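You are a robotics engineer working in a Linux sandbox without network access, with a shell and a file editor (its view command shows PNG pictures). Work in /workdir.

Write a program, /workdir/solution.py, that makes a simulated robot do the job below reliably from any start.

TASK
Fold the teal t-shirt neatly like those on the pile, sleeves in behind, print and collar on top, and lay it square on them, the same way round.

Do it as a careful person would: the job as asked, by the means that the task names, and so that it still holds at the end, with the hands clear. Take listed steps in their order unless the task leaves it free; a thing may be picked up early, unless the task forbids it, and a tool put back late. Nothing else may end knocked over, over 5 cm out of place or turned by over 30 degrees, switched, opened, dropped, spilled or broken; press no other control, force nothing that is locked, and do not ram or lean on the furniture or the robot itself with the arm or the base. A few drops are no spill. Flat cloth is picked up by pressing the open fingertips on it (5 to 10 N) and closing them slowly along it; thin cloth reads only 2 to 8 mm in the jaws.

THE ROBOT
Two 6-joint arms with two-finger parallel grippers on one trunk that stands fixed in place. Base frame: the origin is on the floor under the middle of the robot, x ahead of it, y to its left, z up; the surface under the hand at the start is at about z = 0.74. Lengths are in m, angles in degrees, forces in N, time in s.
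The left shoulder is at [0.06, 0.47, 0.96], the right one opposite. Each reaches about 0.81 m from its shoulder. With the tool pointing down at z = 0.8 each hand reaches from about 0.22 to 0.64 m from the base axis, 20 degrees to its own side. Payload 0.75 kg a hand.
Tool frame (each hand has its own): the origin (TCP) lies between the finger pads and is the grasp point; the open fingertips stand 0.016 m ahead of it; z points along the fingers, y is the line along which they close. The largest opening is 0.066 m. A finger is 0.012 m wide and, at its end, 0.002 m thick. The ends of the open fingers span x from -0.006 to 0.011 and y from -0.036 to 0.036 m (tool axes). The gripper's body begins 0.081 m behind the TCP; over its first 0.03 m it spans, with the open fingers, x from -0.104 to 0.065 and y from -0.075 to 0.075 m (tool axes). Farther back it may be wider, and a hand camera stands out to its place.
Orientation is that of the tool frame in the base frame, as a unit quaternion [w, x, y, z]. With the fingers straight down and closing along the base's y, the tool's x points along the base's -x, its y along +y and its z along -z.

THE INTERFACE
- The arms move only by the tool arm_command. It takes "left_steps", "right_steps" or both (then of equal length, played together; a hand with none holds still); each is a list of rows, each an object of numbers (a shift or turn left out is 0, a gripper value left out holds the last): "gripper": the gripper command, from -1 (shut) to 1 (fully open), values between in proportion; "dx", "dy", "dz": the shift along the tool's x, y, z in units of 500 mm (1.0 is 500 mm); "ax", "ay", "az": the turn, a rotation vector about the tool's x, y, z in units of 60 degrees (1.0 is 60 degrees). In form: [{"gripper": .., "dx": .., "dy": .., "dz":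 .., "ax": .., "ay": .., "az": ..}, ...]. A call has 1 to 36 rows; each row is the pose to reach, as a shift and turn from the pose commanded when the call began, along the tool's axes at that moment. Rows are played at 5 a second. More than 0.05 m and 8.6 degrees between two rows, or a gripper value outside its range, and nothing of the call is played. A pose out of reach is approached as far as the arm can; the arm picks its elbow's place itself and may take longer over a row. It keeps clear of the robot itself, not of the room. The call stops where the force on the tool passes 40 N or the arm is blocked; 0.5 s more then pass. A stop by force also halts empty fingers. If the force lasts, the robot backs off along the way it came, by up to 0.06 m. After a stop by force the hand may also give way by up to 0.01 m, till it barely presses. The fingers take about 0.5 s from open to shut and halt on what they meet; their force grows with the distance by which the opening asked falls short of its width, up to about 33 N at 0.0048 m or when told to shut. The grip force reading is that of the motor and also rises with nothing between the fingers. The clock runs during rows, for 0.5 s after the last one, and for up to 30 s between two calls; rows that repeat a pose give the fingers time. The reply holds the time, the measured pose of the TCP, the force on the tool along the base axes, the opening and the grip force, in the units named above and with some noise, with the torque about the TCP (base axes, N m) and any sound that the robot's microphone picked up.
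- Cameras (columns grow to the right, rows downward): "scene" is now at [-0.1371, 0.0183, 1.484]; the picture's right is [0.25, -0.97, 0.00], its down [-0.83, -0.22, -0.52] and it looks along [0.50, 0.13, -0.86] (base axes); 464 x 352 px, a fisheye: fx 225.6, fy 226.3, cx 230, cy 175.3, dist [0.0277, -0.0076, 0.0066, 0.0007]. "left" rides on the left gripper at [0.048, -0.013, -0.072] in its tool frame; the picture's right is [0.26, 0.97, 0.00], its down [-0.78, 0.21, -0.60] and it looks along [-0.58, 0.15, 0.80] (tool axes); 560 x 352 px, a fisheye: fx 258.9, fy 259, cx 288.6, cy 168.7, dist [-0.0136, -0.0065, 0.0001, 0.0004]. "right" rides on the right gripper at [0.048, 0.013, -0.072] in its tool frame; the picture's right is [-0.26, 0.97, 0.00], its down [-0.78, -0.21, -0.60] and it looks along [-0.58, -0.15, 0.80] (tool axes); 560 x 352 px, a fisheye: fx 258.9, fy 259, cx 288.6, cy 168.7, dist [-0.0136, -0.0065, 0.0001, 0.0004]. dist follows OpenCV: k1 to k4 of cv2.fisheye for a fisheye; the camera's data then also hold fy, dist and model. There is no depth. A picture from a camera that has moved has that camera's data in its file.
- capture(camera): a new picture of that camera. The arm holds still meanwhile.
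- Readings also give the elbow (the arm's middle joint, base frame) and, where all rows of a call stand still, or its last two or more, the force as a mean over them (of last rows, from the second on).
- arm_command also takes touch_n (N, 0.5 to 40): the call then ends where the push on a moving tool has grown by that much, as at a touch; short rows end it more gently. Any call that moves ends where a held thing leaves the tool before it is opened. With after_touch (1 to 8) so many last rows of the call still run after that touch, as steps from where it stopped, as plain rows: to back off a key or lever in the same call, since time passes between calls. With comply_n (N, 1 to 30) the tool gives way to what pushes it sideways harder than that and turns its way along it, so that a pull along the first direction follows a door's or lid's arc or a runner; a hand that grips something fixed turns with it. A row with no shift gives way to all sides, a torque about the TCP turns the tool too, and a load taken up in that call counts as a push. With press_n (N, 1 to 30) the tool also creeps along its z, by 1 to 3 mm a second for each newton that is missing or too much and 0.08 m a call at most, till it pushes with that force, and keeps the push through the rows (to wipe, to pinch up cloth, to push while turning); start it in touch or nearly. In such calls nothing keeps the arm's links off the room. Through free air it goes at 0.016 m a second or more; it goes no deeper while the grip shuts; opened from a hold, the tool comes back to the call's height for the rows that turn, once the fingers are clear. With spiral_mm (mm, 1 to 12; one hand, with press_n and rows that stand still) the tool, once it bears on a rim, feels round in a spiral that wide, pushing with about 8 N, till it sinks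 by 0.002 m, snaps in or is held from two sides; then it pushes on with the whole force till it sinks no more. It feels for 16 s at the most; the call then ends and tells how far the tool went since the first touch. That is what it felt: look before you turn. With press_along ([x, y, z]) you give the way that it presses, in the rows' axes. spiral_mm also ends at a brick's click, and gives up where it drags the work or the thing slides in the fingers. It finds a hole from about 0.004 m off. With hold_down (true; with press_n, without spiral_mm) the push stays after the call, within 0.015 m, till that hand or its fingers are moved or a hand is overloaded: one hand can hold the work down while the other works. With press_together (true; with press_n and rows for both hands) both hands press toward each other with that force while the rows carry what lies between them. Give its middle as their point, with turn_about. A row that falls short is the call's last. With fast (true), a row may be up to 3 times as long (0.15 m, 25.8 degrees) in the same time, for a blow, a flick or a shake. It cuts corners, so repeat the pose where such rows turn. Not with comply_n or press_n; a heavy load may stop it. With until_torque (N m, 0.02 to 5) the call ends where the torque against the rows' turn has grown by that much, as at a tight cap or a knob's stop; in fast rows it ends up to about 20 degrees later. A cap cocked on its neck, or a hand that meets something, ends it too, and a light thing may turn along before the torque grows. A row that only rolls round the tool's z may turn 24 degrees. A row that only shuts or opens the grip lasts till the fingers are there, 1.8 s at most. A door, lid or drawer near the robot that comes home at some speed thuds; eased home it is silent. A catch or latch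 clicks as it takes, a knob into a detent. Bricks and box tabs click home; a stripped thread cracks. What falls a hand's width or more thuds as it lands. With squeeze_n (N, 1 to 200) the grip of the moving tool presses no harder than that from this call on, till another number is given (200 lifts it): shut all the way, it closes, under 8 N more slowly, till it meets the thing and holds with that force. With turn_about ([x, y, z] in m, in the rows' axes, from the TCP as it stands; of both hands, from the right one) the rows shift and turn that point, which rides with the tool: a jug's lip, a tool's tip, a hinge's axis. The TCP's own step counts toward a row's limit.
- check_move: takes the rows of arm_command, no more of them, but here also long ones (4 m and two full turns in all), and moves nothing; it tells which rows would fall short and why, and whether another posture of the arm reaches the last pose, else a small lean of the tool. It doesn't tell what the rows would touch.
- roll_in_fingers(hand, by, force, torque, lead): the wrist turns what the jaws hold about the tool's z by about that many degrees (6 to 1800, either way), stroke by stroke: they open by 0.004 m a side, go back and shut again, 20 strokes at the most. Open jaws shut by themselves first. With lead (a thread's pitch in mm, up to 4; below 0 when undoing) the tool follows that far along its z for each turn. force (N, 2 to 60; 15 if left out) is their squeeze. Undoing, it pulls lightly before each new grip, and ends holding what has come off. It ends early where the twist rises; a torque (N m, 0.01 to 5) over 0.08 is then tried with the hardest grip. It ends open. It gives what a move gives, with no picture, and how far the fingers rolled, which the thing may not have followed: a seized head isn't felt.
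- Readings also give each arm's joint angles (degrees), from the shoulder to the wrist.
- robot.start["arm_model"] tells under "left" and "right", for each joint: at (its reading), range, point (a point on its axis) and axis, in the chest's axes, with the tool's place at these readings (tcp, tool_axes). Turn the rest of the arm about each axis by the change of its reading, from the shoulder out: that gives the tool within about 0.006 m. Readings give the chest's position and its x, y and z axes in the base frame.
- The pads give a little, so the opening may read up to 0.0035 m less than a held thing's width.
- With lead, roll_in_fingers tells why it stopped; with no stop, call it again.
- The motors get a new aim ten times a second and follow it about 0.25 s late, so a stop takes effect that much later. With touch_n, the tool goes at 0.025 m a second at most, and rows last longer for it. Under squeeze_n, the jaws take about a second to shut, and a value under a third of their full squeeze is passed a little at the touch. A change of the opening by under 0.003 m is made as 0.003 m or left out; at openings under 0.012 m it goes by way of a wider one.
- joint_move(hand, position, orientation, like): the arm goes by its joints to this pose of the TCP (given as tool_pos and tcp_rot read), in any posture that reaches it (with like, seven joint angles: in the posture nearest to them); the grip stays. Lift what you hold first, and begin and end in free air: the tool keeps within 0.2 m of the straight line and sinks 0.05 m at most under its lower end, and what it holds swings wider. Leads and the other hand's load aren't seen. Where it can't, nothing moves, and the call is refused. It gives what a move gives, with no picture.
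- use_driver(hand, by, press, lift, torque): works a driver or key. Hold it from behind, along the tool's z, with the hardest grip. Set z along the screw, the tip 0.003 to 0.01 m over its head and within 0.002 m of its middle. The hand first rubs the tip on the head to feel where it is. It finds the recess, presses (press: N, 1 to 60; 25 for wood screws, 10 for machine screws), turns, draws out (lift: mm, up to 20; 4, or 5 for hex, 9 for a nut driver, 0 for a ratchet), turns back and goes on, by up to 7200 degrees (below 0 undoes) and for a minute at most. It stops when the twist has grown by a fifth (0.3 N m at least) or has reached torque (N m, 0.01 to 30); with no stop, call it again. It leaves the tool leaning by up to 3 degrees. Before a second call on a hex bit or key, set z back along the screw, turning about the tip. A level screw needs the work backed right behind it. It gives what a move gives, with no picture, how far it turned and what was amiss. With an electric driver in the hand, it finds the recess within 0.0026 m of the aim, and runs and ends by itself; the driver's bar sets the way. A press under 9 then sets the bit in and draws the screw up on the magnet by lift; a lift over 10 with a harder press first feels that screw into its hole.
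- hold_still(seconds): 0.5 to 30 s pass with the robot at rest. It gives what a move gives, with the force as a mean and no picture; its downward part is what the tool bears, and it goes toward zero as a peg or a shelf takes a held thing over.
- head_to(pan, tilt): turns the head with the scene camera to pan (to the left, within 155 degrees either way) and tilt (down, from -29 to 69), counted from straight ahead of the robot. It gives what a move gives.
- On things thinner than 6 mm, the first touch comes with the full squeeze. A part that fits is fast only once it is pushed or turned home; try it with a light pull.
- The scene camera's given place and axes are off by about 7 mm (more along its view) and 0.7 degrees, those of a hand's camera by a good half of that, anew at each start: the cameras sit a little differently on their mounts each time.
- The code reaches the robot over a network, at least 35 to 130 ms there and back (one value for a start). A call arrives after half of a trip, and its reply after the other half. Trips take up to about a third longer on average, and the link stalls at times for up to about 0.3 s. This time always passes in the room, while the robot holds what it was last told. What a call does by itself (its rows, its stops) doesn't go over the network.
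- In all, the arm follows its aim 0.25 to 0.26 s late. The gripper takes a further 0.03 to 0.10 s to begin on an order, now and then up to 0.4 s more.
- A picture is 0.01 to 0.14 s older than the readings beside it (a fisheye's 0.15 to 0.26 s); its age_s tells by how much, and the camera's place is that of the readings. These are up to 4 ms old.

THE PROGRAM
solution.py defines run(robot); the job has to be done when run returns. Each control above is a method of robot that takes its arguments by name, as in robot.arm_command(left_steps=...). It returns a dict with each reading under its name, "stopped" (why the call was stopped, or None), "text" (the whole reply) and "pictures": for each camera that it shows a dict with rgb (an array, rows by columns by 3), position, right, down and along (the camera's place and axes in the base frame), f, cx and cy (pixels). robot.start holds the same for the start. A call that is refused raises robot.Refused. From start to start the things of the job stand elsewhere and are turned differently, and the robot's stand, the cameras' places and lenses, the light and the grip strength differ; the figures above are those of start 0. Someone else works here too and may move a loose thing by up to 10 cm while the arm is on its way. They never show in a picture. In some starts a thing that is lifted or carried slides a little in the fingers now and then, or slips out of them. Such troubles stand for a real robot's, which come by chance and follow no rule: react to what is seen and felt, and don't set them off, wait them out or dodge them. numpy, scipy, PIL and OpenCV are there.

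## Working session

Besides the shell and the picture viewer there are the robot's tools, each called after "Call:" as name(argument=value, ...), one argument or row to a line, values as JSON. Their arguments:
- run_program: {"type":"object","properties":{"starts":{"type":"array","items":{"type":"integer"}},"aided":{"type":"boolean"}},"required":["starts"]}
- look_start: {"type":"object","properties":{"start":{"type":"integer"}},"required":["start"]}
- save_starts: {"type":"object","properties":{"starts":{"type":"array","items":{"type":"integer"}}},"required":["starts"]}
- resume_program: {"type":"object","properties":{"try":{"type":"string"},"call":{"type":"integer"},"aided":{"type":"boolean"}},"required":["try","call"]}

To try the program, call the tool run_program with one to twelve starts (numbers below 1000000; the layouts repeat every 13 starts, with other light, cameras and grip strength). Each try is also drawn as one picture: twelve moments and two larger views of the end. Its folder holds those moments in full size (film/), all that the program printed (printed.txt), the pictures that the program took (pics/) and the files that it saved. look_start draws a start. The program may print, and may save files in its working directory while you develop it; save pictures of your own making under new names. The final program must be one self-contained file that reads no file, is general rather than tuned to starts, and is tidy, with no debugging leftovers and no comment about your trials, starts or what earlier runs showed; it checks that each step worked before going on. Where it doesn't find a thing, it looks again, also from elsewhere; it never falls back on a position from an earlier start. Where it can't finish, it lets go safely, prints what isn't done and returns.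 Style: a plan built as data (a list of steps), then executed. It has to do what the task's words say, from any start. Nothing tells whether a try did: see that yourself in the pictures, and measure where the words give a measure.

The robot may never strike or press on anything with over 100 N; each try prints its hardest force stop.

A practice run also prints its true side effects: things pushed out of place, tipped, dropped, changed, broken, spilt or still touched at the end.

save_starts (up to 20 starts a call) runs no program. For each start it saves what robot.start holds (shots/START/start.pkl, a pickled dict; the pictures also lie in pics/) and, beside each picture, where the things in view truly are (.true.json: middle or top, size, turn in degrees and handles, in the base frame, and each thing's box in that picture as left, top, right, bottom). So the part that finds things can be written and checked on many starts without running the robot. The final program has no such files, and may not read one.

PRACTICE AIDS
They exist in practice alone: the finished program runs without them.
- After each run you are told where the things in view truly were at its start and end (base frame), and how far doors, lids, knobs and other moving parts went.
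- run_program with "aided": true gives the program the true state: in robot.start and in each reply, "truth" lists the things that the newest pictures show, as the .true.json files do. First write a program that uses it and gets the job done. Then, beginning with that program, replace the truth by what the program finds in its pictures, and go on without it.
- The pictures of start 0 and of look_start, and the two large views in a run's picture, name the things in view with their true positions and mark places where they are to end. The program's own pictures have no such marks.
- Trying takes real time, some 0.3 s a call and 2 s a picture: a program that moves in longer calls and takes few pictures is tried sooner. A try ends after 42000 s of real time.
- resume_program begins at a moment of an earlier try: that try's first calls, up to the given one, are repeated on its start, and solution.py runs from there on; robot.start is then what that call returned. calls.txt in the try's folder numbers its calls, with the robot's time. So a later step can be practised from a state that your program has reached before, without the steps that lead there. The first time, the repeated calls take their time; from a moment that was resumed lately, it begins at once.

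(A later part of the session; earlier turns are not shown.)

```bash
cd /workdir; cat dev/p0_head.py dev/p1_vision.py
```

```text
"""Fold a flat t-shirt, sleeves behind and print on top, and lay it square on the pile.

The shirt is slid sideways and laid over on its print, which folds the first side in. The second
side and then the upper half are folded over, so that print and collar come on top again, and
the packet is drawn by one corner up on to the pile. The head's camera checks every step.

Shirt coordinates: u runs from the hem to the collar, v to the left of that; metres, degrees.
"""
from contextlib import suppress
from copy import copy
from dataclasses import dataclass, replace
from typing import Callable

import cv2
import numpy as np
from scipy.ndimage import binary_fill_holes
from scipy.optimize import least_squares
from scipy.spatial.transform import Rotation

TABLE_Z = 0.742
PILE_HEIGHT = 0.059
PACKET_HEIGHT = 0.022
SHIRT_LENGTH = 0.385
SHIRT_LEFT_HALF = ((0.0, 0.151), (0.228, 0.151), (0.220, 0.188), (0.304, 0.233),
                   (0.360, 0.120), (0.379, 0.070), (0.393, 0.050), (0.385, 0.030))
HEM_CORNER, SLEEVE_TIP = SHIRT_LEFT_HALF[0], SHIRT_LEFT_HALF[3]
HALF_WIDTH = 0.086
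PRINT_U = 0.275
PRINT_SIZE = 0.14
# How far toward the collar, from the centre of the pile's outline, its middle and a shirt's print lie.
PILE_MIDDLE, PILE_PRINT = 0.012, -0.005


class Trouble(Exception):
    """A step did not go as planned."""


def heading(degrees):
    """Horizontal unit vector."""
    return np.array([np.cos(np.radians(degrees)), np.sin(np.radians(degrees))])


def bearing(vector):
    return np.degrees(np.arctan2(vector[1], vector[0]))


def unit(vector):
    return heading(bearing(vector))


def wrap(degrees):
    return (degrees + 180) % 360 - 180


def turn(vector):
    """Rotation matrix of a rotation vector in degrees."""
    return Rotation.from_rotvec(vector, degrees=True).as_matrix()


def turn_vector(matrix):
    return Rotation.from_matrix(matrix).as_rotvec(degrees=True)


# ---------------------------------------------------------------- shapes

def clip_polygon(points, inside):
    """The part of a polygon where the linear function inside is positive."""
    kept = []
    for a, b in zip(points, np.roll(points, -1, axis=0)):
        fa, fb = inside(a), inside(b)
        if fa >= 0:
            kept.append(a)
        if fa * fb < 0:
            kept.append(a + (b - a) * fa / (fa - fb))
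    return np.array(kept)


def distance_to_outline(points, polygon):
    sides = np.roll(polygon, -1, axis=0) - polygon
    offsets = points[:, None] - polygon
    along = np.clip((offsets * sides).sum(2) / ((sides ** 2).sum(1) + 1e-12), 0, 1)
    return np.linalg.norm(offsets - along[..., None] * sides, axis=2).min(1)


@dataclass(frozen=True)
class Shirt:
    """A shirt on the table: its place, its folds (none by default) and its rim's heights.

    Each entry of free names fields that vary together when the shape is fitted to a picture;
    most_wrong is the area (m2) by which the cloth may differ from the shape.
    """
    x: float = 0.0
    y: float = 0.0
    yaw: float = 0.0
    left: float = 0.3
    right: float = 0.3
    left_flare: float = 0.0
    right_flare: float = 0.0
    length: float = SHIRT_LENGTH
    scale: float = 1.0
    heights: tuple = (0.002,)
    half_outline: tuple = SHIRT_LEFT_HALF
    free: tuple = ()
    most_wrong: float = 0.005

    @property
    def centre(self):
        return np.array([self.x, self.y])

    @property
    def up(self):
        return heading(self.yaw)

    @property
    def across(self):
        return heading(self.yaw + 90)

    @property
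    def bottom(self):
        return SHIRT_LENGTH - self.length

    def at(self, u, v):
        along = u - SHIRT_LENGTH + self.length / 2
        return self.centre + self.scale * (self.up * along + self.across * v)

    def side(self, sign, u):
        """v of the left (sign 1) or right (sign -1) fold at u."""
        width, flare = (self.left, self.left_flare) if sign > 0 else (self.right, self.right_flare)
        return sign * (width + flare * (u - SHIRT_LENGTH + self.length / 2))

    def moved(self, centre, yaw):
        return replace(self, x=centre[0], y=centre[1], yaw=yaw)

    def outline(self):
        points = np.array([*self.half_outline, *((u, -v) for u, v in self.half_outline[::-1])])
        points[points[:, 0] == 0, 0] = min(self.bottom, 0)
        points = clip_polygon(points, lambda p: self.side(1, p[0]) - p[1])
        points = clip_polygon(points, lambda p: p[1] - self.side(-1, p[0]))
        points = clip_polygon(points, lambda p: p[0] - self.bottom)
        return np.array([self.at(u, v) for u, v in points])


FLAT = Shirt(most_wrong=0.012)
ONE_SIDE_IN = Shirt(right=HALF_WIDTH, heights=(0.005,), free=(("right",), ("right_flare",)))
STRIP = Shirt(left=HALF_WIDTH, right=HALF_WIDTH, heights=(0.008,),
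              free=(("left", "right"), ("left_flare", "right_flare"), ("length",)))
PACKET = Shirt(left=HALF_WIDTH, right=HALF_WIDTH, length=0.185, heights=(0.006, 0.018),
               half_outline=((0.0, 0.15), (SHIRT_LENGTH, 0.15)), free=(("left", "right"), ("length",)))
PILE = Shirt(left=0.085, right=0.085, length=0.18, heights=(0.012, PILE_HEIGHT - 0.01))


# ---------------------------------------------------------------- seeing

MAP_ORIGIN = np.array([0.20, -0.74])
MAP_SIZE = (370, 620)
MAP_STEP = 0.002
LEAST_SEEN = 0.5
LEAST_LIKENESS = 0.4


class Camera:
    """The fisheye of one picture, with a correction (shift, turn) of its given pose."""

    def __init__(self, picture, correction):
        self.picture = picture
        self.position = np.array(picture["position"]) + correction[:3]
        axes = np.array([picture[name] for name in ("right", "down", "along")])
        self.axes = axes @ turn(correction[3:]).T

    def project(self, points):
        x, y, z = np.moveaxis((points - self.position) @ self.axes.T, -1, 0)
        radius = np.hypot(x, y) + 1e-12
        angle = np.arctan2(radius, z)
        pic = self.picture
        scale = angle * np.polyval([*pic["dist"][::-1], 1], angle ** 2) / radius
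        return np.stack([pic["cx"] + pic["f"] * scale * x, pic["cy"] + pic["fy"] * scale * y], -1)

    def sample(self, points):
        pixels = self.project(points).astype(np.float32)
        return cv2.remap(np.float32(self.picture["rgb"]), pixels, None, cv2.INTER_CUBIC)


def disc(radius):
    size = 2 * round(radius / MAP_STEP) + 1
    return cv2.getStructuringElement(cv2.MORPH_ELLIPSE, (size, size))


def grown(mask, radius):
    """A mask of the map grown by radius, or shrunk if that is negative."""
    operation = cv2.dilate if radius > 0 else cv2.erode
    return operation(np.uint8(mask), disc(abs(radius))) > 0


def large_parts(mask, area):
    _, labels, stats, _ = cv2.connectedComponentsWithStats(np.uint8(mask))
    return mask & (stats[labels, cv2.CC_STAT_AREA] * MAP_STEP ** 2 > area)


def map_points(mask):
    return MAP_ORIGIN + np.argwhere(mask)[:, ::-1] * MAP_STEP


class View:
    """A picture redrawn as a map of the table: where there is cloth, print and bare table."""

    def __init__(self, camera):
        self.camera = camera
        x, y = np.meshgrid(*(MAP_ORIGIN[i] + MAP_STEP * np.arange(MAP_SIZE[i]) for i in (0, 1)))
        rgb = camera.sample(np.dstack([x, y, np.full_like(x, TABLE_Z)]))
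        red, green, blue = np.moveaxis(rgb, -1, 0)
        tealish = (green > 1.4 * red + 8) & (abs(blue - green) < 0.3 * green)
        woody = (red > 1.1 * blue) & (green > np.percentile(green, 45))
        if min(tealish.sum(), woody.sum()) < 1000:
            raise Trouble("no teal cloth is in view")
        colours = np.array([np.median(rgb[tealish], axis=0), np.median(rgb[woody], axis=0)])
        teal, wood = np.moveaxis(rgb @ np.linalg.pinv(colours), -1, 0)
        bluish = blue * colours[0, 1] > 1.3 * green * colours[0, 2]
        plain = large_parts(grown((teal > np.maximum(3 * wood, 0.2)) & ~bluish, -0.002), 0.001)
        self.cloth = binary_fill_holes(grown(plain, 0.01) & (teal > np.maximum(wood, 0.2)))
        self.bare = large_parts((wood > np.maximum(teal, 0.4)) & ~self.cloth, 0.008)
        self.ink = np.clip(wood - 0.12, 0, 1) * ~grown(self.bare, 0.008)
        self.rim_mask = self.cloth & grown(~self.cloth, 0.002) & grown(self.bare, 0.006)

    @property
    def rim(self):
        return map_points(self.rim_mask)

    def without(self, shirt, margin):
        """The same view with nothing seen at and about a shape."""
        view, keep = copy(self), ~grown(self.mask(shirt), margin)
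        view.cloth, view.bare, view.rim_mask = self.cloth & keep, self.bare & keep, self.rim_mask & keep
        return view

    def on_map(self, points, height):
        """Where points at a height over the table appear on the map."""
        eye = self.camera.position
        return eye[:2] + (points - eye[:2]) * (eye[2] - TABLE_Z) / (eye[2] - TABLE_Z - height)

    def silhouette(self, shirt):
        outline = shirt.outline()
        levels = [self.on_map(outline, height) for height in shirt.heights]
        if len(levels) == 1:
            return levels[0]
        points = np.vstack(levels)
        return points[cv2.convexHull(np.float32(points), returnPoints=False)[:, 0]]

    def mask(self, shirt):
        corners = np.int32((self.silhouette(shirt) - MAP_ORIGIN) / MAP_STEP * 16)
        return cv2.fillPoly(np.zeros(MAP_SIZE[::-1], np.uint8), [corners], 1, shift=4) > 0

    def search(self, shirt, yaws):
        """The place and yaw at which the shape best covers cloth and leaves the table bare."""
        def coarse(image):
            return cv2.resize(np.float32(image), None, fx=0.25, fy=0.25, interpolation=cv2.INTER_AREA)

        evidence = coarse(np.float32(self.cloth) - self.bare)
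        middle = np.array(MAP_SIZE) // 8
        start = MAP_ORIGIN + middle * 4 * MAP_STEP
        found = []
        for yaw in yaws:
            inside = self.mask(shirt.moved(start, yaw))
            pattern = coarse(2.0 * inside - grown(inside, 0.03))
            score = cv2.filter2D(evidence, -1, pattern, anchor=tuple(middle.tolist()),
                                 borderType=cv2.BORDER_CONSTANT)
            _, best, _, place = cv2.minMaxLoc(score)
            found.append((best, shirt.moved(MAP_ORIGIN + np.array(place) * 4 * MAP_STEP, yaw)))
        return max(found, key=lambda item: item[0])[1]

    def refine(self, shirt):
        """Fit the shape to the cloth's rim."""
        groups = [("x",), ("y",), ("yaw",), *shirt.free]
        spread = np.array([0.05, 0.05, 20] + [0.2 if "flare" in g[0] else 0.03 for g in shirt.free])

        def varied(changes):
            values = {name: getattr(shirt, name) + change
                      for group, change in zip(groups, changes * spread) for name in group}
            return replace(shirt, **values)

        rim, changes = self.rim, np.zeros(len(groups))
        for reach, softness in ((0.035, 0.008), (0.015, 0.003)):
            near = rim[distance_to_outline(rim, self.silhouette(varied(changes))) < reach][::2]
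            changes = least_squares(
                lambda c: np.append(distance_to_outline(near, self.silhouette(varied(c))), 0.005 * c),
                changes, bounds=(-1, 1), loss="cauchy", f_scale=softness, xtol=1e-3, max_nfev=25).x
        return varied(changes)

    def misfit(self, shirt):
        """Share of the shape that is seen as cloth, and the area (m2) lacking or sticking out."""
        inside = self.mask(shirt)
        lacking = grown(inside, -0.012) & self.bare
        _, pieces = cv2.connectedComponents(np.uint8(self.cloth))
        joined = np.isin(pieces, pieces[inside]) & (pieces > 0)
        beyond = joined & ~grown(inside, 0.014)
        seen = (inside & self.cloth).sum() / max(inside.sum(), 1)
        return seen, (lacking.sum() + beyond.sum()) * MAP_STEP ** 2

    def fit(self, shirt, yaws):
        """The shape where it is seen; where its width is free, other widths are tried as well."""
        for change in (0, -0.02, 0.02) if shirt.free else (0,):
            guess = replace(shirt, **{name: getattr(shirt, name) + change
                                      for group in shirt.free[:1] for name in group})
            found = self.refine(self.search(guess, yaws))
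            seen, wrong = self.misfit(found)
            if seen > LEAST_SEEN and wrong < shirt.most_wrong:
                return found
        raise Trouble("the cloth is not seen in the shape that it should have")

    def corner(self, near, direction, beyond=0.04):
        """The point of the cloth's rim about a place that lies farthest in a direction."""
        offsets = self.rim - near
        points = self.rim[(np.linalg.norm(offsets, axis=1) < 0.04) & (offsets @ direction < beyond)]
        if len(points) < 10:
            return near
        reach = points @ direction
        return points[reach > reach.max() - 0.003].mean(0)

    def edge(self, near, direction):
        """The point of the cloth's rim that lies from a place in a direction, or just behind it."""
        offsets = self.rim - near
        ahead, aside = offsets @ direction, offsets @ heading(bearing(direction) + 90)
        close = (abs(ahead) < 0.03) & (abs(aside) < 0.008)
        return near + direction * (np.median(ahead[close]) if close.any() else 0)

    def change_since(self, earlier):
        """The area (m2) that has turned from cloth to bare table, or back."""
        gone = grown(earlier.cloth, -0.008) & self.bare
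        come = grown(earlier.bare, -0.008) & self.cloth
        return (gone | come).sum() * MAP_STEP ** 2

    def ink_patch(self, centre, yaw, height, size):
        """A square of the print's map at a height; rows run along the yaw, columns across it."""
        steps = np.arange(-size / 2, size / 2 + 1e-6, MAP_STEP)
        points = centre + steps[:, None, None] * heading(yaw) + steps[:, None] * heading(yaw + 90)
        cells = (self.on_map(points, height) - MAP_ORIGIN) / MAP_STEP
        return cv2.remap(np.float32(self.ink), np.float32(cells), None, cv2.INTER_LINEAR)

    def find_print(self, pattern, near, height):
        """The middle and yaw of the print that lies about a place, at that height."""
        def match(yaw):
            patch = self.ink_patch(near, yaw, height, PRINT_SIZE + 0.14)
            _, score, _, place = cv2.minMaxLoc(cv2.matchTemplate(patch, pattern, cv2.TM_CCOEFF_NORMED))
            across, up = np.array(place) * MAP_STEP - 0.07
            return score, yaw, near + up * heading(yaw) + across * heading(yaw + 90)

        _, rough, _ = max(map(match, range(-180, 180, 8)))
        score, yaw, centre = max(map(match, range(rough - 7, rough + 8)))
        if score < LEAST_LIKENESS:
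            raise Trouble("the print is not seen")
        return centre, yaw
```

```bash
cd /workdir; cat dev/p2_motion.py
```

```text
# ---------------------------------------------------------------- moving

HANDS = ("left", "right")
SHOULDERS = {"left": np.array([0.06, 0.47, 0.96]), "right": np.array([0.06, -0.47, 0.96])}
UPPER_ARM, FOREARM, WRIST_TO_TIP = 0.306, 0.300, 0.216
UPPER_ARM_LOWEST = np.radians(81)
FINGERS_DOWN = np.diag([-1.0, 1.0, -1.0])
TCP_TO_TIP = np.array([0.0025, 0.0, 0.016])
WIDE = 0.066
ARM_STIFFNESS = 1200


@dataclass(frozen=True)
class Pose:
    """The fingertips' middle, the lower one's height, and the hand's yaw, lean and opening.

    At yaw 0 the fingers close along y and the hand's camera is on the robot's side.
    The lean is a horizontal vector: its length in degrees, the way in which the fingers point.
    """
    place: np.ndarray
    height: float
    yaw: float
    lean: np.ndarray = (0.0, 0.0)
    opening: float = 0.04

    @property
    def axes(self):
        return turn([self.lean[1], -self.lean[0], 0]) @ turn([0, 0, self.yaw]) @ FINGERS_DOWN

    @property
    def tip(self):
        return np.append(self.place, TABLE_Z + self.height + abs(self.axes[2, 1]) * self.opening / 2)

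    @property
    def tcp(self):
        return self.tip - self.axes @ TCP_TO_TIP

    def but(self, shift=(0, 0), rise=0.0, tilt=(0, 0), **changes):
        """A copy that is shifted, raised, leant further, or has other fields."""
        moved = replace(self, place=np.add(self.place, shift), height=self.height + rise,
                        lean=np.add(self.lean, tilt))
        return replace(moved, **changes)

    def toward(self, other, share):
        return Pose(*(np.add(mine, share * np.subtract(theirs, mine))
                      for mine, theirs in zip(vars(self).values(), vars(other).values())))


def wrist(pose):
    return pose.tip - WRIST_TO_TIP * pose.axes[:, 2]


def reach_to_spare(hand, pose):
    """How much farther from its shoulder the wrist could go, horizontally."""
    x, y, z = wrist(pose) - SHOULDERS[hand]
    elbow_z = UPPER_ARM * np.cos(UPPER_ARM_LOWEST)
    if z > 2 * elbow_z:
        farthest = np.sqrt((UPPER_ARM + FOREARM - 0.002) ** 2 - z ** 2)
    else:
        farthest = UPPER_ARM * np.sin(UPPER_ARM_LOWEST) + np.sqrt(FOREARM ** 2 - (z - elbow_z) ** 2)
    return farthest - np.hypot(x, y)


def within_reach(hand, pose, level=False, spare=0.01):
    """The pose, leant as little as its reach needs; with level, the tips stay level if they can."""
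    away = unit(wrist(pose) - SHOULDERS[hand])
    along = heading(pose.yaw) * (heading(pose.yaw) @ away)
    for askew in (0, 0.15, 0.4, 1) if level else (1,):
        for degrees in range(0, 45, 2):
            leant = pose.but(tilt=degrees * unit(along + askew * (away - along)))
            if reach_to_spare(hand, leant) >= spare:
                return leant
    raise Trouble(f"a place is out of the {hand} hand's reach")


class Arms:
    """Moves the hands through poses and keeps track of what they were last told."""

    def __init__(self, robot):
        self.robot = robot
        self.reply = robot.start
        self.aim = {hand: self.measured(hand, near_yaw=0) for hand in HANDS}

    def measured(self, hand, near_yaw=None):
        w, x, y, z = self.reply[f"{hand}_tcp_rot"]
        axes = Rotation.from_quat([x, y, z, w]).as_matrix()
        tip = np.array(self.reply[f"{hand}_tool_pos"]) + axes @ TCP_TO_TIP
        lean = unit(axes[:, 2]) * np.degrees(np.arccos(min(-axes[2, 2], 1)))
        yaw = bearing(-(turn([-lean[1], lean[0], 0]) @ axes)[:, 0])
        near_yaw = self.aim[hand].yaw if near_yaw is None else near_yaw
        pose = Pose(tip[:2], 0.0, near_yaw + wrap(yaw - near_yaw), lean, self.reply[f"{hand}_width"])
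        return pose.but(height=tip[2] - pose.tip[2])

    def move(self, *stages, step=0.04):
        """Go through the stages, each a dict of poses by hand, by at most step metres a row."""
        last = {hand: self.aim[hand] for hand in stages[0]}
        rows = []
        for stage in stages:
            stage = {hand: within_reach(hand, pose, spare=0.006) for hand, pose in stage.items()}
            count = 1
            for hand, pose in stage.items():
                angle = np.hypot(pose.yaw - last[hand].yaw, np.linalg.norm(pose.lean - last[hand].lean))
                count = max(count, np.linalg.norm(pose.tip - last[hand].tip) / step, angle / 7.5)
            count = int(np.ceil(count))
            rows += [{hand: last[hand].toward(pose, (i + 1) / count) for hand, pose in stage.items()}
                     for i in range(count)]
            last = stage
        for first in range(0, len(rows), 36):
            self.play(rows[first:first + 36])

    def play(self, rows):
        steps = {f"{hand}_steps": [self.row(hand, row[hand]) for row in rows] for hand in rows[0]}
        self.reply = self.robot.arm_command(**steps)
        self.aim.update(rows[-1])
        short = [f"{key}: {value}" for key, value in self.reply.items() if "out of reach" in key]
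        if self.reply["stopped"] or short:
            for hand in rows[0]:
                self.aim[hand] = self.measured(hand)
            raise Trouble(self.reply["stopped"] or short[0])

    def row(self, hand, pose):
        axes = self.aim[hand].axes
        shift = axes.T @ (pose.tcp - self.aim[hand].tcp) / 0.5
        rotation = turn_vector(axes.T @ pose.axes) / 60
        gripper = np.clip(2 * pose.opening / WIDE - 1, -1, 1)
        return dict(zip(("dx", "dy", "dz", "ax", "ay", "az", "gripper"),
                        map(float, [*shift, *rotation, gripper])))

    def push(self, hand):
        return self.reply[f"{hand}_contact_force"][2]

    def width(self, hand):
        return self.reply[f"{hand}_width"]


def each(poses, **changes):
    """The same change to the pose of every hand."""
    return {hand: pose.but(**changes) for hand, pose in poses.items()}
```

```bash
cd /workdir; cat dev/p3_steps.py
```

```text
# ---------------------------------------------------------------- the job

SIDES = {"left": 1, "right": -1}
HEAD_POSES = ((-10, 52), (-24, 48), (6, 48))
TRIES = 4
MOVED_AREA = 0.0005
STRAY_AREA = 0.003
RIM_SCALE = 0.994
TURNING_LAG = 0.022


@dataclass(frozen=True)
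class Bite:
    """A way to pinch: the opening, how far a hand draws in and eases off as it shuts, the least it holds."""
    opening: float
    draw: float = 0.0
    ease: float = 0.0
    least: float = 0.0012


@dataclass(frozen=True)
class Spot:
    """Where the shirt has to lie, how nearly, and the holds (u, v, the hand's yaw on it) to slide it by."""
    centre: np.ndarray
    yaw: float
    margin: float
    holds: dict
    opening: float = 0.04

    def has(self, shirt):
        return np.linalg.norm(shirt.centre - self.centre) < self.margin and abs(shirt.yaw - self.yaw) < 11


FLAT_BITE = Bite(0.036, least=0.0022)
EDGE_BITE = Bite(0.04, draw=0.013)
SHOULDER_BITE = Bite(0.055, draw=0.01, ease=0.003, least=0.0022)
CORNER_BITE = Bite(0.055, draw=0.012, ease=0.003)

SIDEWAYS = Spot(np.array([0.46, 0.02]), 91, 0.05, {"left": (0.27, 0.122, -40), "right": (0.10, -0.09, -30)})
LAID_OVER = Spot(np.array([0.515, 0.017]), 90, 0.05, {"left": (0.30, 0.0, -180), "right": (0.07, 0.0, 0)})
COLLAR_NEAR = Spot(np.array([0.435, 0.0]), 180, 0.027, {"left": (0.32, -0.05, -270), "right": (0.10, 0.045, -126)})

# Laying the shirt over: where it is pinched (u, v), and where the fingertips go (x, height).
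FLIP_COLLAR, FLIP_HEM = (0.335, 0.087), (0.035, 0.093)
FLIP_WAY = ((0.235, 0.32), (0.255, 0.305), (0.28, 0.28), (0.32, 0.225), (0.345, 0.205),
            (0.43, 0.15), (0.57, 0.025), (0.59, 0.003))

# Folding: how far each hand rolls either way, the arc's height over its span, and where the pinched
# cuff and hem corner go (u, distance from the first fold) or the shoulders (past the hem, aside).
SIDE_ROLL, SIDE_ARC = 70, 0.425
CUFF_GOAL, HEM_GOAL = (0.312, 0.082), (0.023, 0.163)
HALF_ROLL, HALF_ARC = 56, 0.25
SHOULDER_U, SHOULDER_GOAL = 0.348, (-0.012, 0.013)

# Drawing the packet on to the pile: the way's angle to the pile's axis, and the corner's height.
DRAW_ANGLE, DRAW_HEIGHT = 52, 0.15


class Job:
    """What is known of the shirt and the pile, and the actions that change it.

    An action returns the shirt as it should lie afterwards; a check looks whether it does.
    """

    def __init__(self, robot):
        self.robot = robot
        self.troubles = (Trouble, robot.Refused)
        self.arms = Arms(robot)
        self.correction = np.zeros(6)
        self.waiting = {}
        self.watchful = True
        self.head = self.view = self.shirt_view = None
        self.shirt = self.pile = self.pattern = self.turned_by = None

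    def carry_out(self, step):
        """Do a step and check it; after a trouble, try anew if the shirt still has the shape it had."""
        self.watchful = True
        for tries_left in reversed(range(TRIES)):
            waiting = self.waiting
            try:
                if step.spot:
                    self.fetch(step.spot)
                expected = step.action(self)
                self.park(step.waiting)
                self.from_any_side(step.check, expected)
                return
            except self.troubles as trouble:
                if not tries_left or self.pile is None:
                    raise
                print(f"Could not {step.what}: {trouble}. Trying again.")
                self.let_go()
                self.park(waiting)
                self.from_any_side(Job.see_again, self.shirt)

    def fetch(self, find_spot):
        """Slide the shirt to its spot if it lies elsewhere."""
        for _ in range(2):
            spot = find_spot(self)
            if not spot.has(self.shirt):
                expected = self.slide_to(spot)
                self.park(self.waiting)
                self.from_any_side(Job.see_again, expected)

    # ------------------------------------------------------------ looking

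    def look(self):
        return View(Camera(self.robot.capture(camera="scene")["pictures"]["scene"], self.correction))

    def correct_camera(self, shift):
        self.correction[:3] += shift
        self.view = View(Camera(self.view.camera.picture, self.correction))

    def from_any_side(self, check, expected):
        """Make a check in a new picture; if it fails, turn the head and look again."""
        for pose in HEAD_POSES:
            if pose != self.head:
                self.robot.head_to(pan=pose[0], tilt=pose[1])
                self.head = pose
            try:
                self.view = self.look()
                return check(self, expected)
            except Trouble:
                if pose == HEAD_POSES[-1]:
                    raise

    def see_shirt(self, expected):
        self.shirt_view = self.view.without(self.pile, 0.016)
        self.shirt = self.shirt_view.fit(expected, expected.yaw + np.arange(-32, 33, 8))

    def see_pile(self):
        """Find the pile by its outline, and which way round it lies by its print."""
        view = self.view.without(self.shirt, 0.01)
        rough = view.search(PILE, range(-45, 45, 9))
        _, yaw = view.find_print(self.pattern, rough.centre, PILE_HEIGHT)
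        self.pile = view.fit(PILE, [yaw])

    def see_both(self, expected):
        self.see_shirt(expected)
        self.see_pile()

    def see_again(self, expected):
        """Find the shirt anew, and the pile too unless an arm hides it."""
        self.see_shirt(expected)
        with suppress(Trouble):
            self.see_pile()

    def see_everything(self, expected):
        """Find the shirt, whose size tells how far the camera's height is off, its print and the pile."""
        view = self.view
        shirt = view.fit(expected, range(-180, 180, 12))
        scale = view.refine(replace(shirt, scale=RIM_SCALE, free=(("scale",),))).scale
        self.correct_camera([0, 0, (view.camera.position[2] - TABLE_Z) * (RIM_SCALE / scale - 1)])
        shirt = self.shirt = self.view.fit(expected, [shirt.yaw])
        self.pattern = self.view.ink_patch(shirt.at(PRINT_U, 0), shirt.yaw, 0.002, PRINT_SIZE)
        self.see_pile()

    def see_turned(self, expected):
        """The hands turned the shirt about a known point, which tells how far the camera is off."""
        self.see_shirt(expected)
        miss = self.shirt.centre - expected.centre
        if np.linalg.norm(miss) > 0.06 or abs(self.shirt.yaw - expected.yaw) > 12:
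            raise Trouble("the shirt did not go with the hands")
        gain = np.eye(2) - turn([0, 0, self.turned_by])[:2, :2]
        self.correct_camera([*-np.linalg.solve(gain.T @ gain + 0.04 * np.eye(2), gain.T @ miss), 0])
        self.see_shirt(expected)

    def print_error(self, view):
        """How far the print on top of the pile lies from where it belongs, and how far it is turned."""
        goal = self.pile.centre + PILE_PRINT * self.pile.up
        centre, yaw = view.find_print(self.pattern, goal, PILE_HEIGHT + PACKET_HEIGHT)
        return centre - goal, wrap(yaw - self.pile.yaw)

    def see_on_pile(self, expected):
        if self.view.without(expected, 0.03).cloth.sum() * MAP_STEP ** 2 > STRAY_AREA:
            raise Trouble("cloth lies beside the pile")
        shift, angle = self.print_error(self.view)
        if np.linalg.norm(shift) > 0.035 or abs(angle) > 17:
            raise Trouble("the shirt does not lie square on the pile")

    # ------------------------------------------------------------ handling cloth

    def park(self, poses):
        """Lift the hands and take them to where they hide nothing."""
        aims = self.arms.aim
        lifted = {hand: aims[hand].but(height=max(aims[hand].height, 0.1)) for hand in poses}
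        self.arms.move(lifted, poses, step=0.048)
        self.waiting = poses

    def let_go(self):
        """Open the fingers where they are, then lift them."""
        for hand, pose in self.arms.aim.items():
            opened = pose.but(opening=max(pose.opening, 0.04))
            lifted = opened.but(height=max(pose.height, 0.15))
            with suppress(*self.troubles):
                self.arms.move({hand: opened}, {hand: opened}, {hand: lifted})

    def hover(self, poses):
        """Bring the hands close over the cloth, and see that it still lies where it did."""
        poses = {hand: within_reach(hand, pose, level=True, spare=0.015) for hand, pose in poses.items()}
        self.arms.move(each(poses, rise=0.09), each(poses, rise=0.018))
        if self.watchful and self.look().change_since(self.view) > MOVED_AREA:
            self.watchful = False
            raise Trouble("something has been moved")
        return poses

    def press(self, poses, force):
        """Lower the hovering fingertips till they press with that force; returns the poses told."""
        arms = self.arms
        idle = {hand: np.clip(arms.push(hand), 2, 5) for hand in poses}
        poses = {hand: pose.but(np.clip(pose.place - arms.measured(hand).place, -0.008, 0.008), -0.004)
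                 for hand, pose in poses.items()}
        for _ in range(8):
            arms.move(poses, step=0.015)
            lacking = {hand: force + idle[hand] - arms.push(hand) for hand in poses}
            if max(lacking.values()) < 1.5:
                return poses
            poses = {hand: pose.but(rise=-np.clip(lacking[hand] / ARM_STIFFNESS, 0, 0.004))
                     for hand, pose in poses.items()}
        raise Trouble("the fingers do not meet the table")

    def pinch(self, poses, bite):
        """Pinch up the cloth; returns the poses at which the shut fingers touch the table."""
        arms, held, centre = self.arms, {}, self.shirt.centre
        poses = self.hover(each(poses, opening=bite.opening))
        middle = np.mean([pose.place for pose in poses.values()], axis=0) if len(poses) > 1 else centre
        draws = {hand: bite.draw * unit(middle - pose.place) for hand, pose in poses.items()}
        for force in (6.5, 8, 9):
            pressed = self.press(poses, force)
            floors = {hand: arms.measured(hand).height for hand in poses}
            shut = {hand: pose.but(draws[hand], bite.ease, opening=0) for hand, pose in pressed.items()}
            arms.move(shut, step=0.004)
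            for hand in shut:
                if arms.width(hand) > bite.least:
                    held[hand] = poses.pop(hand).but(draws[hand], height=floors[hand], opening=0)
            if not poses:
                return held
            arms.move(each(poses, rise=0.004), each(poses, rise=0.04))
            poses = {hand: pose.but(0.006 * unit(centre - pose.place)) for hand, pose in poses.items()}
            arms.move(each(poses, rise=0.018))
        raise Trouble("the fingers do not catch the cloth")

    def carry(self, held, stages):
        """Carry pinched cloth through the stages; after a stop, lay it back the way it came."""
        try:
            self.arms.move(*stages, step=0.03)
        except Trouble:
            way = [held, *stages]
            gaps = [np.linalg.norm(stage["right"].tip - self.arms.aim["right"].tip) for stage in way]
            self.arms.move(*way[max(np.argmin(gaps) - 1, 0)::-1], step=0.03)
            raise

    def fold_over(self, held, ends, arc, opening):
        """Carry pinched cloth along arcs to the end poses, let it go and stroke its edge flat."""
        heights = {hand: arc * np.linalg.norm(ends[hand].place - pose.place) for hand, pose in held.items()}
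        stages = [{hand: pose.toward(ends[hand], (1 - np.cos(angle)) / 2)
                             .but(rise=0.003 + heights[hand] * np.sin(angle)) for hand, pose in held.items()}
                  for angle in np.linspace(0, np.pi, 11)[1:]]
        self.carry(held, stages)
        opened = each(stages[-1], opening=opening)
        stroked = {hand: pose.but(0.011 * heading(pose.yaw + 90 * SIDES[hand])) for hand, pose in opened.items()}
        self.arms.move(opened, stroked, step=0.02)
        self.arms.move(each(stroked, rise=0.06), step=0.02)

    def slide_to(self, spot, by_way_of=()):
        """Press on the shirt and slide it to a spot, by way of other centres and yaws.

        Two hands part a little as they go, which keeps the cloth between them taut.
        """
        start = last = self.shirt

        def hands_on(shirt, spread, heights):
            poses = {}
            for hand, (u, v, hand_yaw) in spot.holds.items():
                place = shirt.centre + (shirt.at(u, v) - shirt.centre) * (1 + spread)
                pose = Pose(place, heights[hand], shirt.yaw + hand_yaw, opening=spot.opening)
                poses[hand] = within_reach(hand, pose, level=True, spare=0.015)
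            return poses

        shirts = []
        for centre, yaw in (*by_way_of, (spot.centre, spot.yaw + TURNING_LAG * (spot.yaw - start.yaw))):
            shift, angle = centre - last.centre, yaw - last.yaw
            count = int(np.ceil(max(abs(angle) / 14, np.linalg.norm(shift) / 0.07, 1)))
            shirts += [start.moved(last.centre + shift * share, last.yaw + angle * share)
                       for share in np.linspace(0, 1, count + 1)[1:]]
            last = shirts[-1]
        pressed = self.press(self.hover(hands_on(start, 0, dict.fromkeys(spot.holds, 0.002))), 4.5)
        heights = {hand: pose.height + 0.002 for hand, pose in pressed.items()}
        stages = [hands_on(shirt, 0.03 + 0.03 * (i + 1) / len(shirts), heights) for i, shirt in enumerate(shirts)]
        try:
            self.arms.move(*stages)
        finally:
            self.shirt = replace(start, yaw=self.arms.aim["right"].yaw - spot.holds["right"][2])
        self.arms.move(each(stages[-1], height=0.06), step=0.03)
        return last

    def lengthwise_grips(self, collar, hem, lean=0):
        """Both hands at places near collar and hem, closing across the shirt and leaning inward."""
        shirt = self.shirt
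        return {"left": Pose(collar, 0, shirt.yaw - 180, -lean * shirt.up),
                "right": Pose(hem, 0, shirt.yaw, lean * shirt.up)}

    # ------------------------------------------------------------ the actions

    def expect_flat_shirt(self):
        return FLAT

    def turn_shirt(self):
        """Draw the shirt to the left, then turn it, so that no part is pushed ahead of the hands."""
        yaw, self.turned_by = self.shirt.yaw, SIDEWAYS.yaw - self.shirt.yaw
        return self.slide_to(SIDEWAYS, [(SIDEWAYS.centre + [-0.01, 0.04], yaw + 0.1 * self.turned_by),
                                        (SIDEWAYS.centre + [0.015, 0.04], yaw + 0.51 * self.turned_by)])

    def flip_over(self):
        """Lift the near fold line till the shirt hangs, and lay it down print under, side on top."""
        shirt = self.shirt
        held = self.pinch(self.lengthwise_grips(shirt.at(*FLIP_COLLAR), shirt.at(*FLIP_HEM), 24), FLAT_BITE)
        span = np.linalg.norm(held["left"].place - held["right"].place) + 0.004
        middle = (held["left"].place + held["right"].place) / 2

        def at(x, rise):
            return {hand: pose.but(place=np.array([x, middle[1] + SIDES[hand] * span / 2]), rise=rise)
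                    for hand, pose in held.items()}

        stages = [each(held, rise=0.03), at(middle[0] - 0.02, 0.17), *(at(x, rise) for x, rise in FLIP_WAY)]
        self.carry(held, stages)
        opened = each(stages[-1], opening=0.05)
        self.arms.move(opened, each(opened, rise=0.06), step=0.03)
        return ONE_SIDE_IN.moved((FLIP_WAY[-1][0] - HALF_WIDTH, shirt.y), 90)

    def fold_side(self):
        """Fold the near side in by its sleeve and hem; the hands roll so that the bites turn over."""
        shirt, view = self.shirt, self.shirt_view
        up, across = shirt.up, shirt.across
        sleeve = view.corner(shirt.at(*SLEEVE_TIP), across + 0.3 * up)
        cuff = view.edge(sleeve + 0.02 * up - 0.035 * across, up) - 0.012 * up
        hem = view.corner(shirt.at(*HEM_CORNER), across - up) + 0.01 * up - 0.018 * across
        grips = {hand: pose.but(yaw=pose.yaw - SIDES[hand] * SIDE_ROLL)
                 for hand, pose in self.lengthwise_grips(cuff, hem).items()}
        held, ends = self.pinch(grips, EDGE_BITE), {}
        for hand, (u, gap) in zip(HANDS, (CUFF_GOAL, HEM_GOAL)):
            pose, side = held[hand], SIDES[hand]
            ends[hand] = pose.but(place=shirt.at(u, shirt.side(-1, u) + gap),
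                                  yaw=pose.yaw + 2 * SIDE_ROLL * side, lean=-20 * side * up)
        self.fold_over(held, ends, SIDE_ARC, 0.035)
        return STRIP.moved(shirt.centre, shirt.yaw)

    def turn_strip(self):
        shirt = self.shirt
        halfway = (shirt.centre + COLLAR_NEAR.centre) / 2 + [0.008, -0.01], (shirt.yaw + COLLAR_NEAR.yaw) / 2
        return self.slide_to(COLLAR_NEAR, [halfway])

    def fold_half(self):
        """Fold the shoulders over to the hem, so low that the sleeves have no room to swing out."""
        shirt, grips, ends = self.shirt, {}, {}
        for hand, side in SIDES.items():
            inward = side * shirt.across
            edge = self.shirt_view.edge(shirt.at(0.33, shirt.side(-side, 0.33)), -inward)
            place = edge + (SHOULDER_U - 0.33) * shirt.up + 0.014 * inward
            grips[hand] = Pose(place, 0.002, shirt.yaw - 180 - (90 + HALF_ROLL) * side, 26 * inward)
        held = self.pinch(grips, SHOULDER_BITE)
        past_hem, aside = SHOULDER_GOAL
        travel = -(SHOULDER_U - shirt.bottom + past_hem) * shirt.up - aside * shirt.across
        for hand, side in SIDES.items():
            pose, inward = held[hand], side * shirt.across
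            ends[hand] = pose.but(travel - 0.012 * inward, 0.012, yaw=pose.yaw + 2 * HALF_ROLL * side,
                                  lean=35 * inward - 10 * shirt.up)
        self.fold_over(held, ends, HALF_ARC, 0.025)
        return replace(PACKET.moved(shirt.at(0.09, 0), shirt.yaw - 180), left=shirt.left, right=shirt.right)

    def spot_by_pile(self):
        """Where the packet's diagonal points at the pile's middle, along the way that it is drawn."""
        pile = self.pile
        centre = pile.centre + PILE_MIDDLE * pile.up + 0.315 * heading(pile.yaw + DRAW_ANGLE - 2)
        return Spot(centre, pile.yaw + DRAW_ANGLE - 44, 0.02, {"right": (self.shirt.bottom + 0.075, 0, 25)}, WIDE)

    def bring_to_pile(self):
        return self.slide_to(self.spot_by_pile())

    def draw_on_pile(self):
        """Scoop up the packet's nearest corner and draw it over the pile, the last bit by sight."""
        pile, shirt = self.pile, self.shirt
        inward, back = heading(shirt.yaw + 42), heading(pile.yaw + DRAW_ANGLE)
        corner = shirt.at(shirt.bottom, -shirt.right)
        place = self.shirt_view.corner(corner, -inward, beyond=0.008) + 0.008 * inward
        held = self.pinch({"right": Pose(place, 0.003, bearing(inward) - 90, 20 * inward)}, CORNER_BITE)
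        pile_corner = pile.centre - 0.071 * pile.up - (shirt.right + 0.011) * pile.across
        goal = pile_corner + ((held["right"].place - corner) @ inward) * heading(pile.yaw + 42)
        short = {"right": Pose(goal + 0.023 * back, PILE_HEIGHT + 0.028, pile.yaw - 45, opening=0)}
        self.carry(held, [each(held, height=0.04), each(held, height=DRAW_HEIGHT),
                          each(short, shift=0.055 * back, height=DRAW_HEIGHT), short])
        lacking = 0.028
        with suppress(Trouble):
            lacking = np.clip(self.print_error(self.look())[0] @ back, 0, 0.05)
        end = each(short, shift=-lacking * back, rise=-0.012)
        self.arms.move(end, step=0.012)
        self.arms.move(each(end, opening=0.03), each(end, opening=0.03, height=0.16))
        return replace(pile, heights=(0.012, PILE_HEIGHT + PACKET_HEIGHT))


# ---------------------------------------------------------------- the plan

@dataclass(frozen=True)
class Step:
    """An action, where the hands wait after it, the check that it worked, and where it needs the shirt."""
    what: str
    action: Callable
    waiting: dict
    check: Callable
    spot: Callable = None


def beside(left_yaw, right_yaw):
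    return {"left": Pose(np.array([0.36, 0.31]), 0.15, left_yaw),
            "right": Pose(np.array([0.40, -0.25]), 0.17, right_yaw)}


def past_pile(left_yaw, right_yaw):
    return {**beside(left_yaw, right_yaw), "right": Pose(np.array([0.33, -0.52]), 0.2, right_yaw)}


ASTRIDE = {hand: Pose(np.array([0.42, 0.2 * side]), 0.12, -90 * side, (0, -25 * side))
           for hand, side in SIDES.items()}

PLAN = [
    Step("find the shirt and the pile", Job.expect_flat_shirt, past_pile(-35, -20), Job.see_everything),
    Step("turn the shirt sideways", Job.turn_shirt, beside(-90, 90), Job.see_turned),
    Step("lay it on its print, one side in", Job.flip_over, beside(-90, 90), Job.see_shirt, lambda _: SIDEWAYS),
    Step("fold the other side in", Job.fold_side, beside(-181, -36), Job.see_shirt, lambda _: LAID_OVER),
    Step("turn its collar toward the robot", Job.turn_strip, ASTRIDE, Job.see_shirt, lambda _: LAID_OVER),
    Step("fold it in half", Job.fold_half, past_pile(-90, 20), Job.see_both, lambda _: COLLAR_NEAR),
    Step("slide it up to the pile", Job.bring_to_pile, past_pile(-90, -30), Job.see_both),
    Step("lay it square on the pile", Job.draw_on_pile, past_pile(-90, -30), Job.see_on_pile, Job.spot_by_pile),
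]


def run(robot):
    job = Job(robot)
    for number, step in enumerate(PLAN):
        try:
            job.carry_out(step)
        except job.troubles as trouble:
            job.let_go()
            print(f"Stopped: {trouble}. Not done: {'; '.join(left.what for left in PLAN[number:])}.")
            return
    print("The shirt lies folded on the pile.")
```

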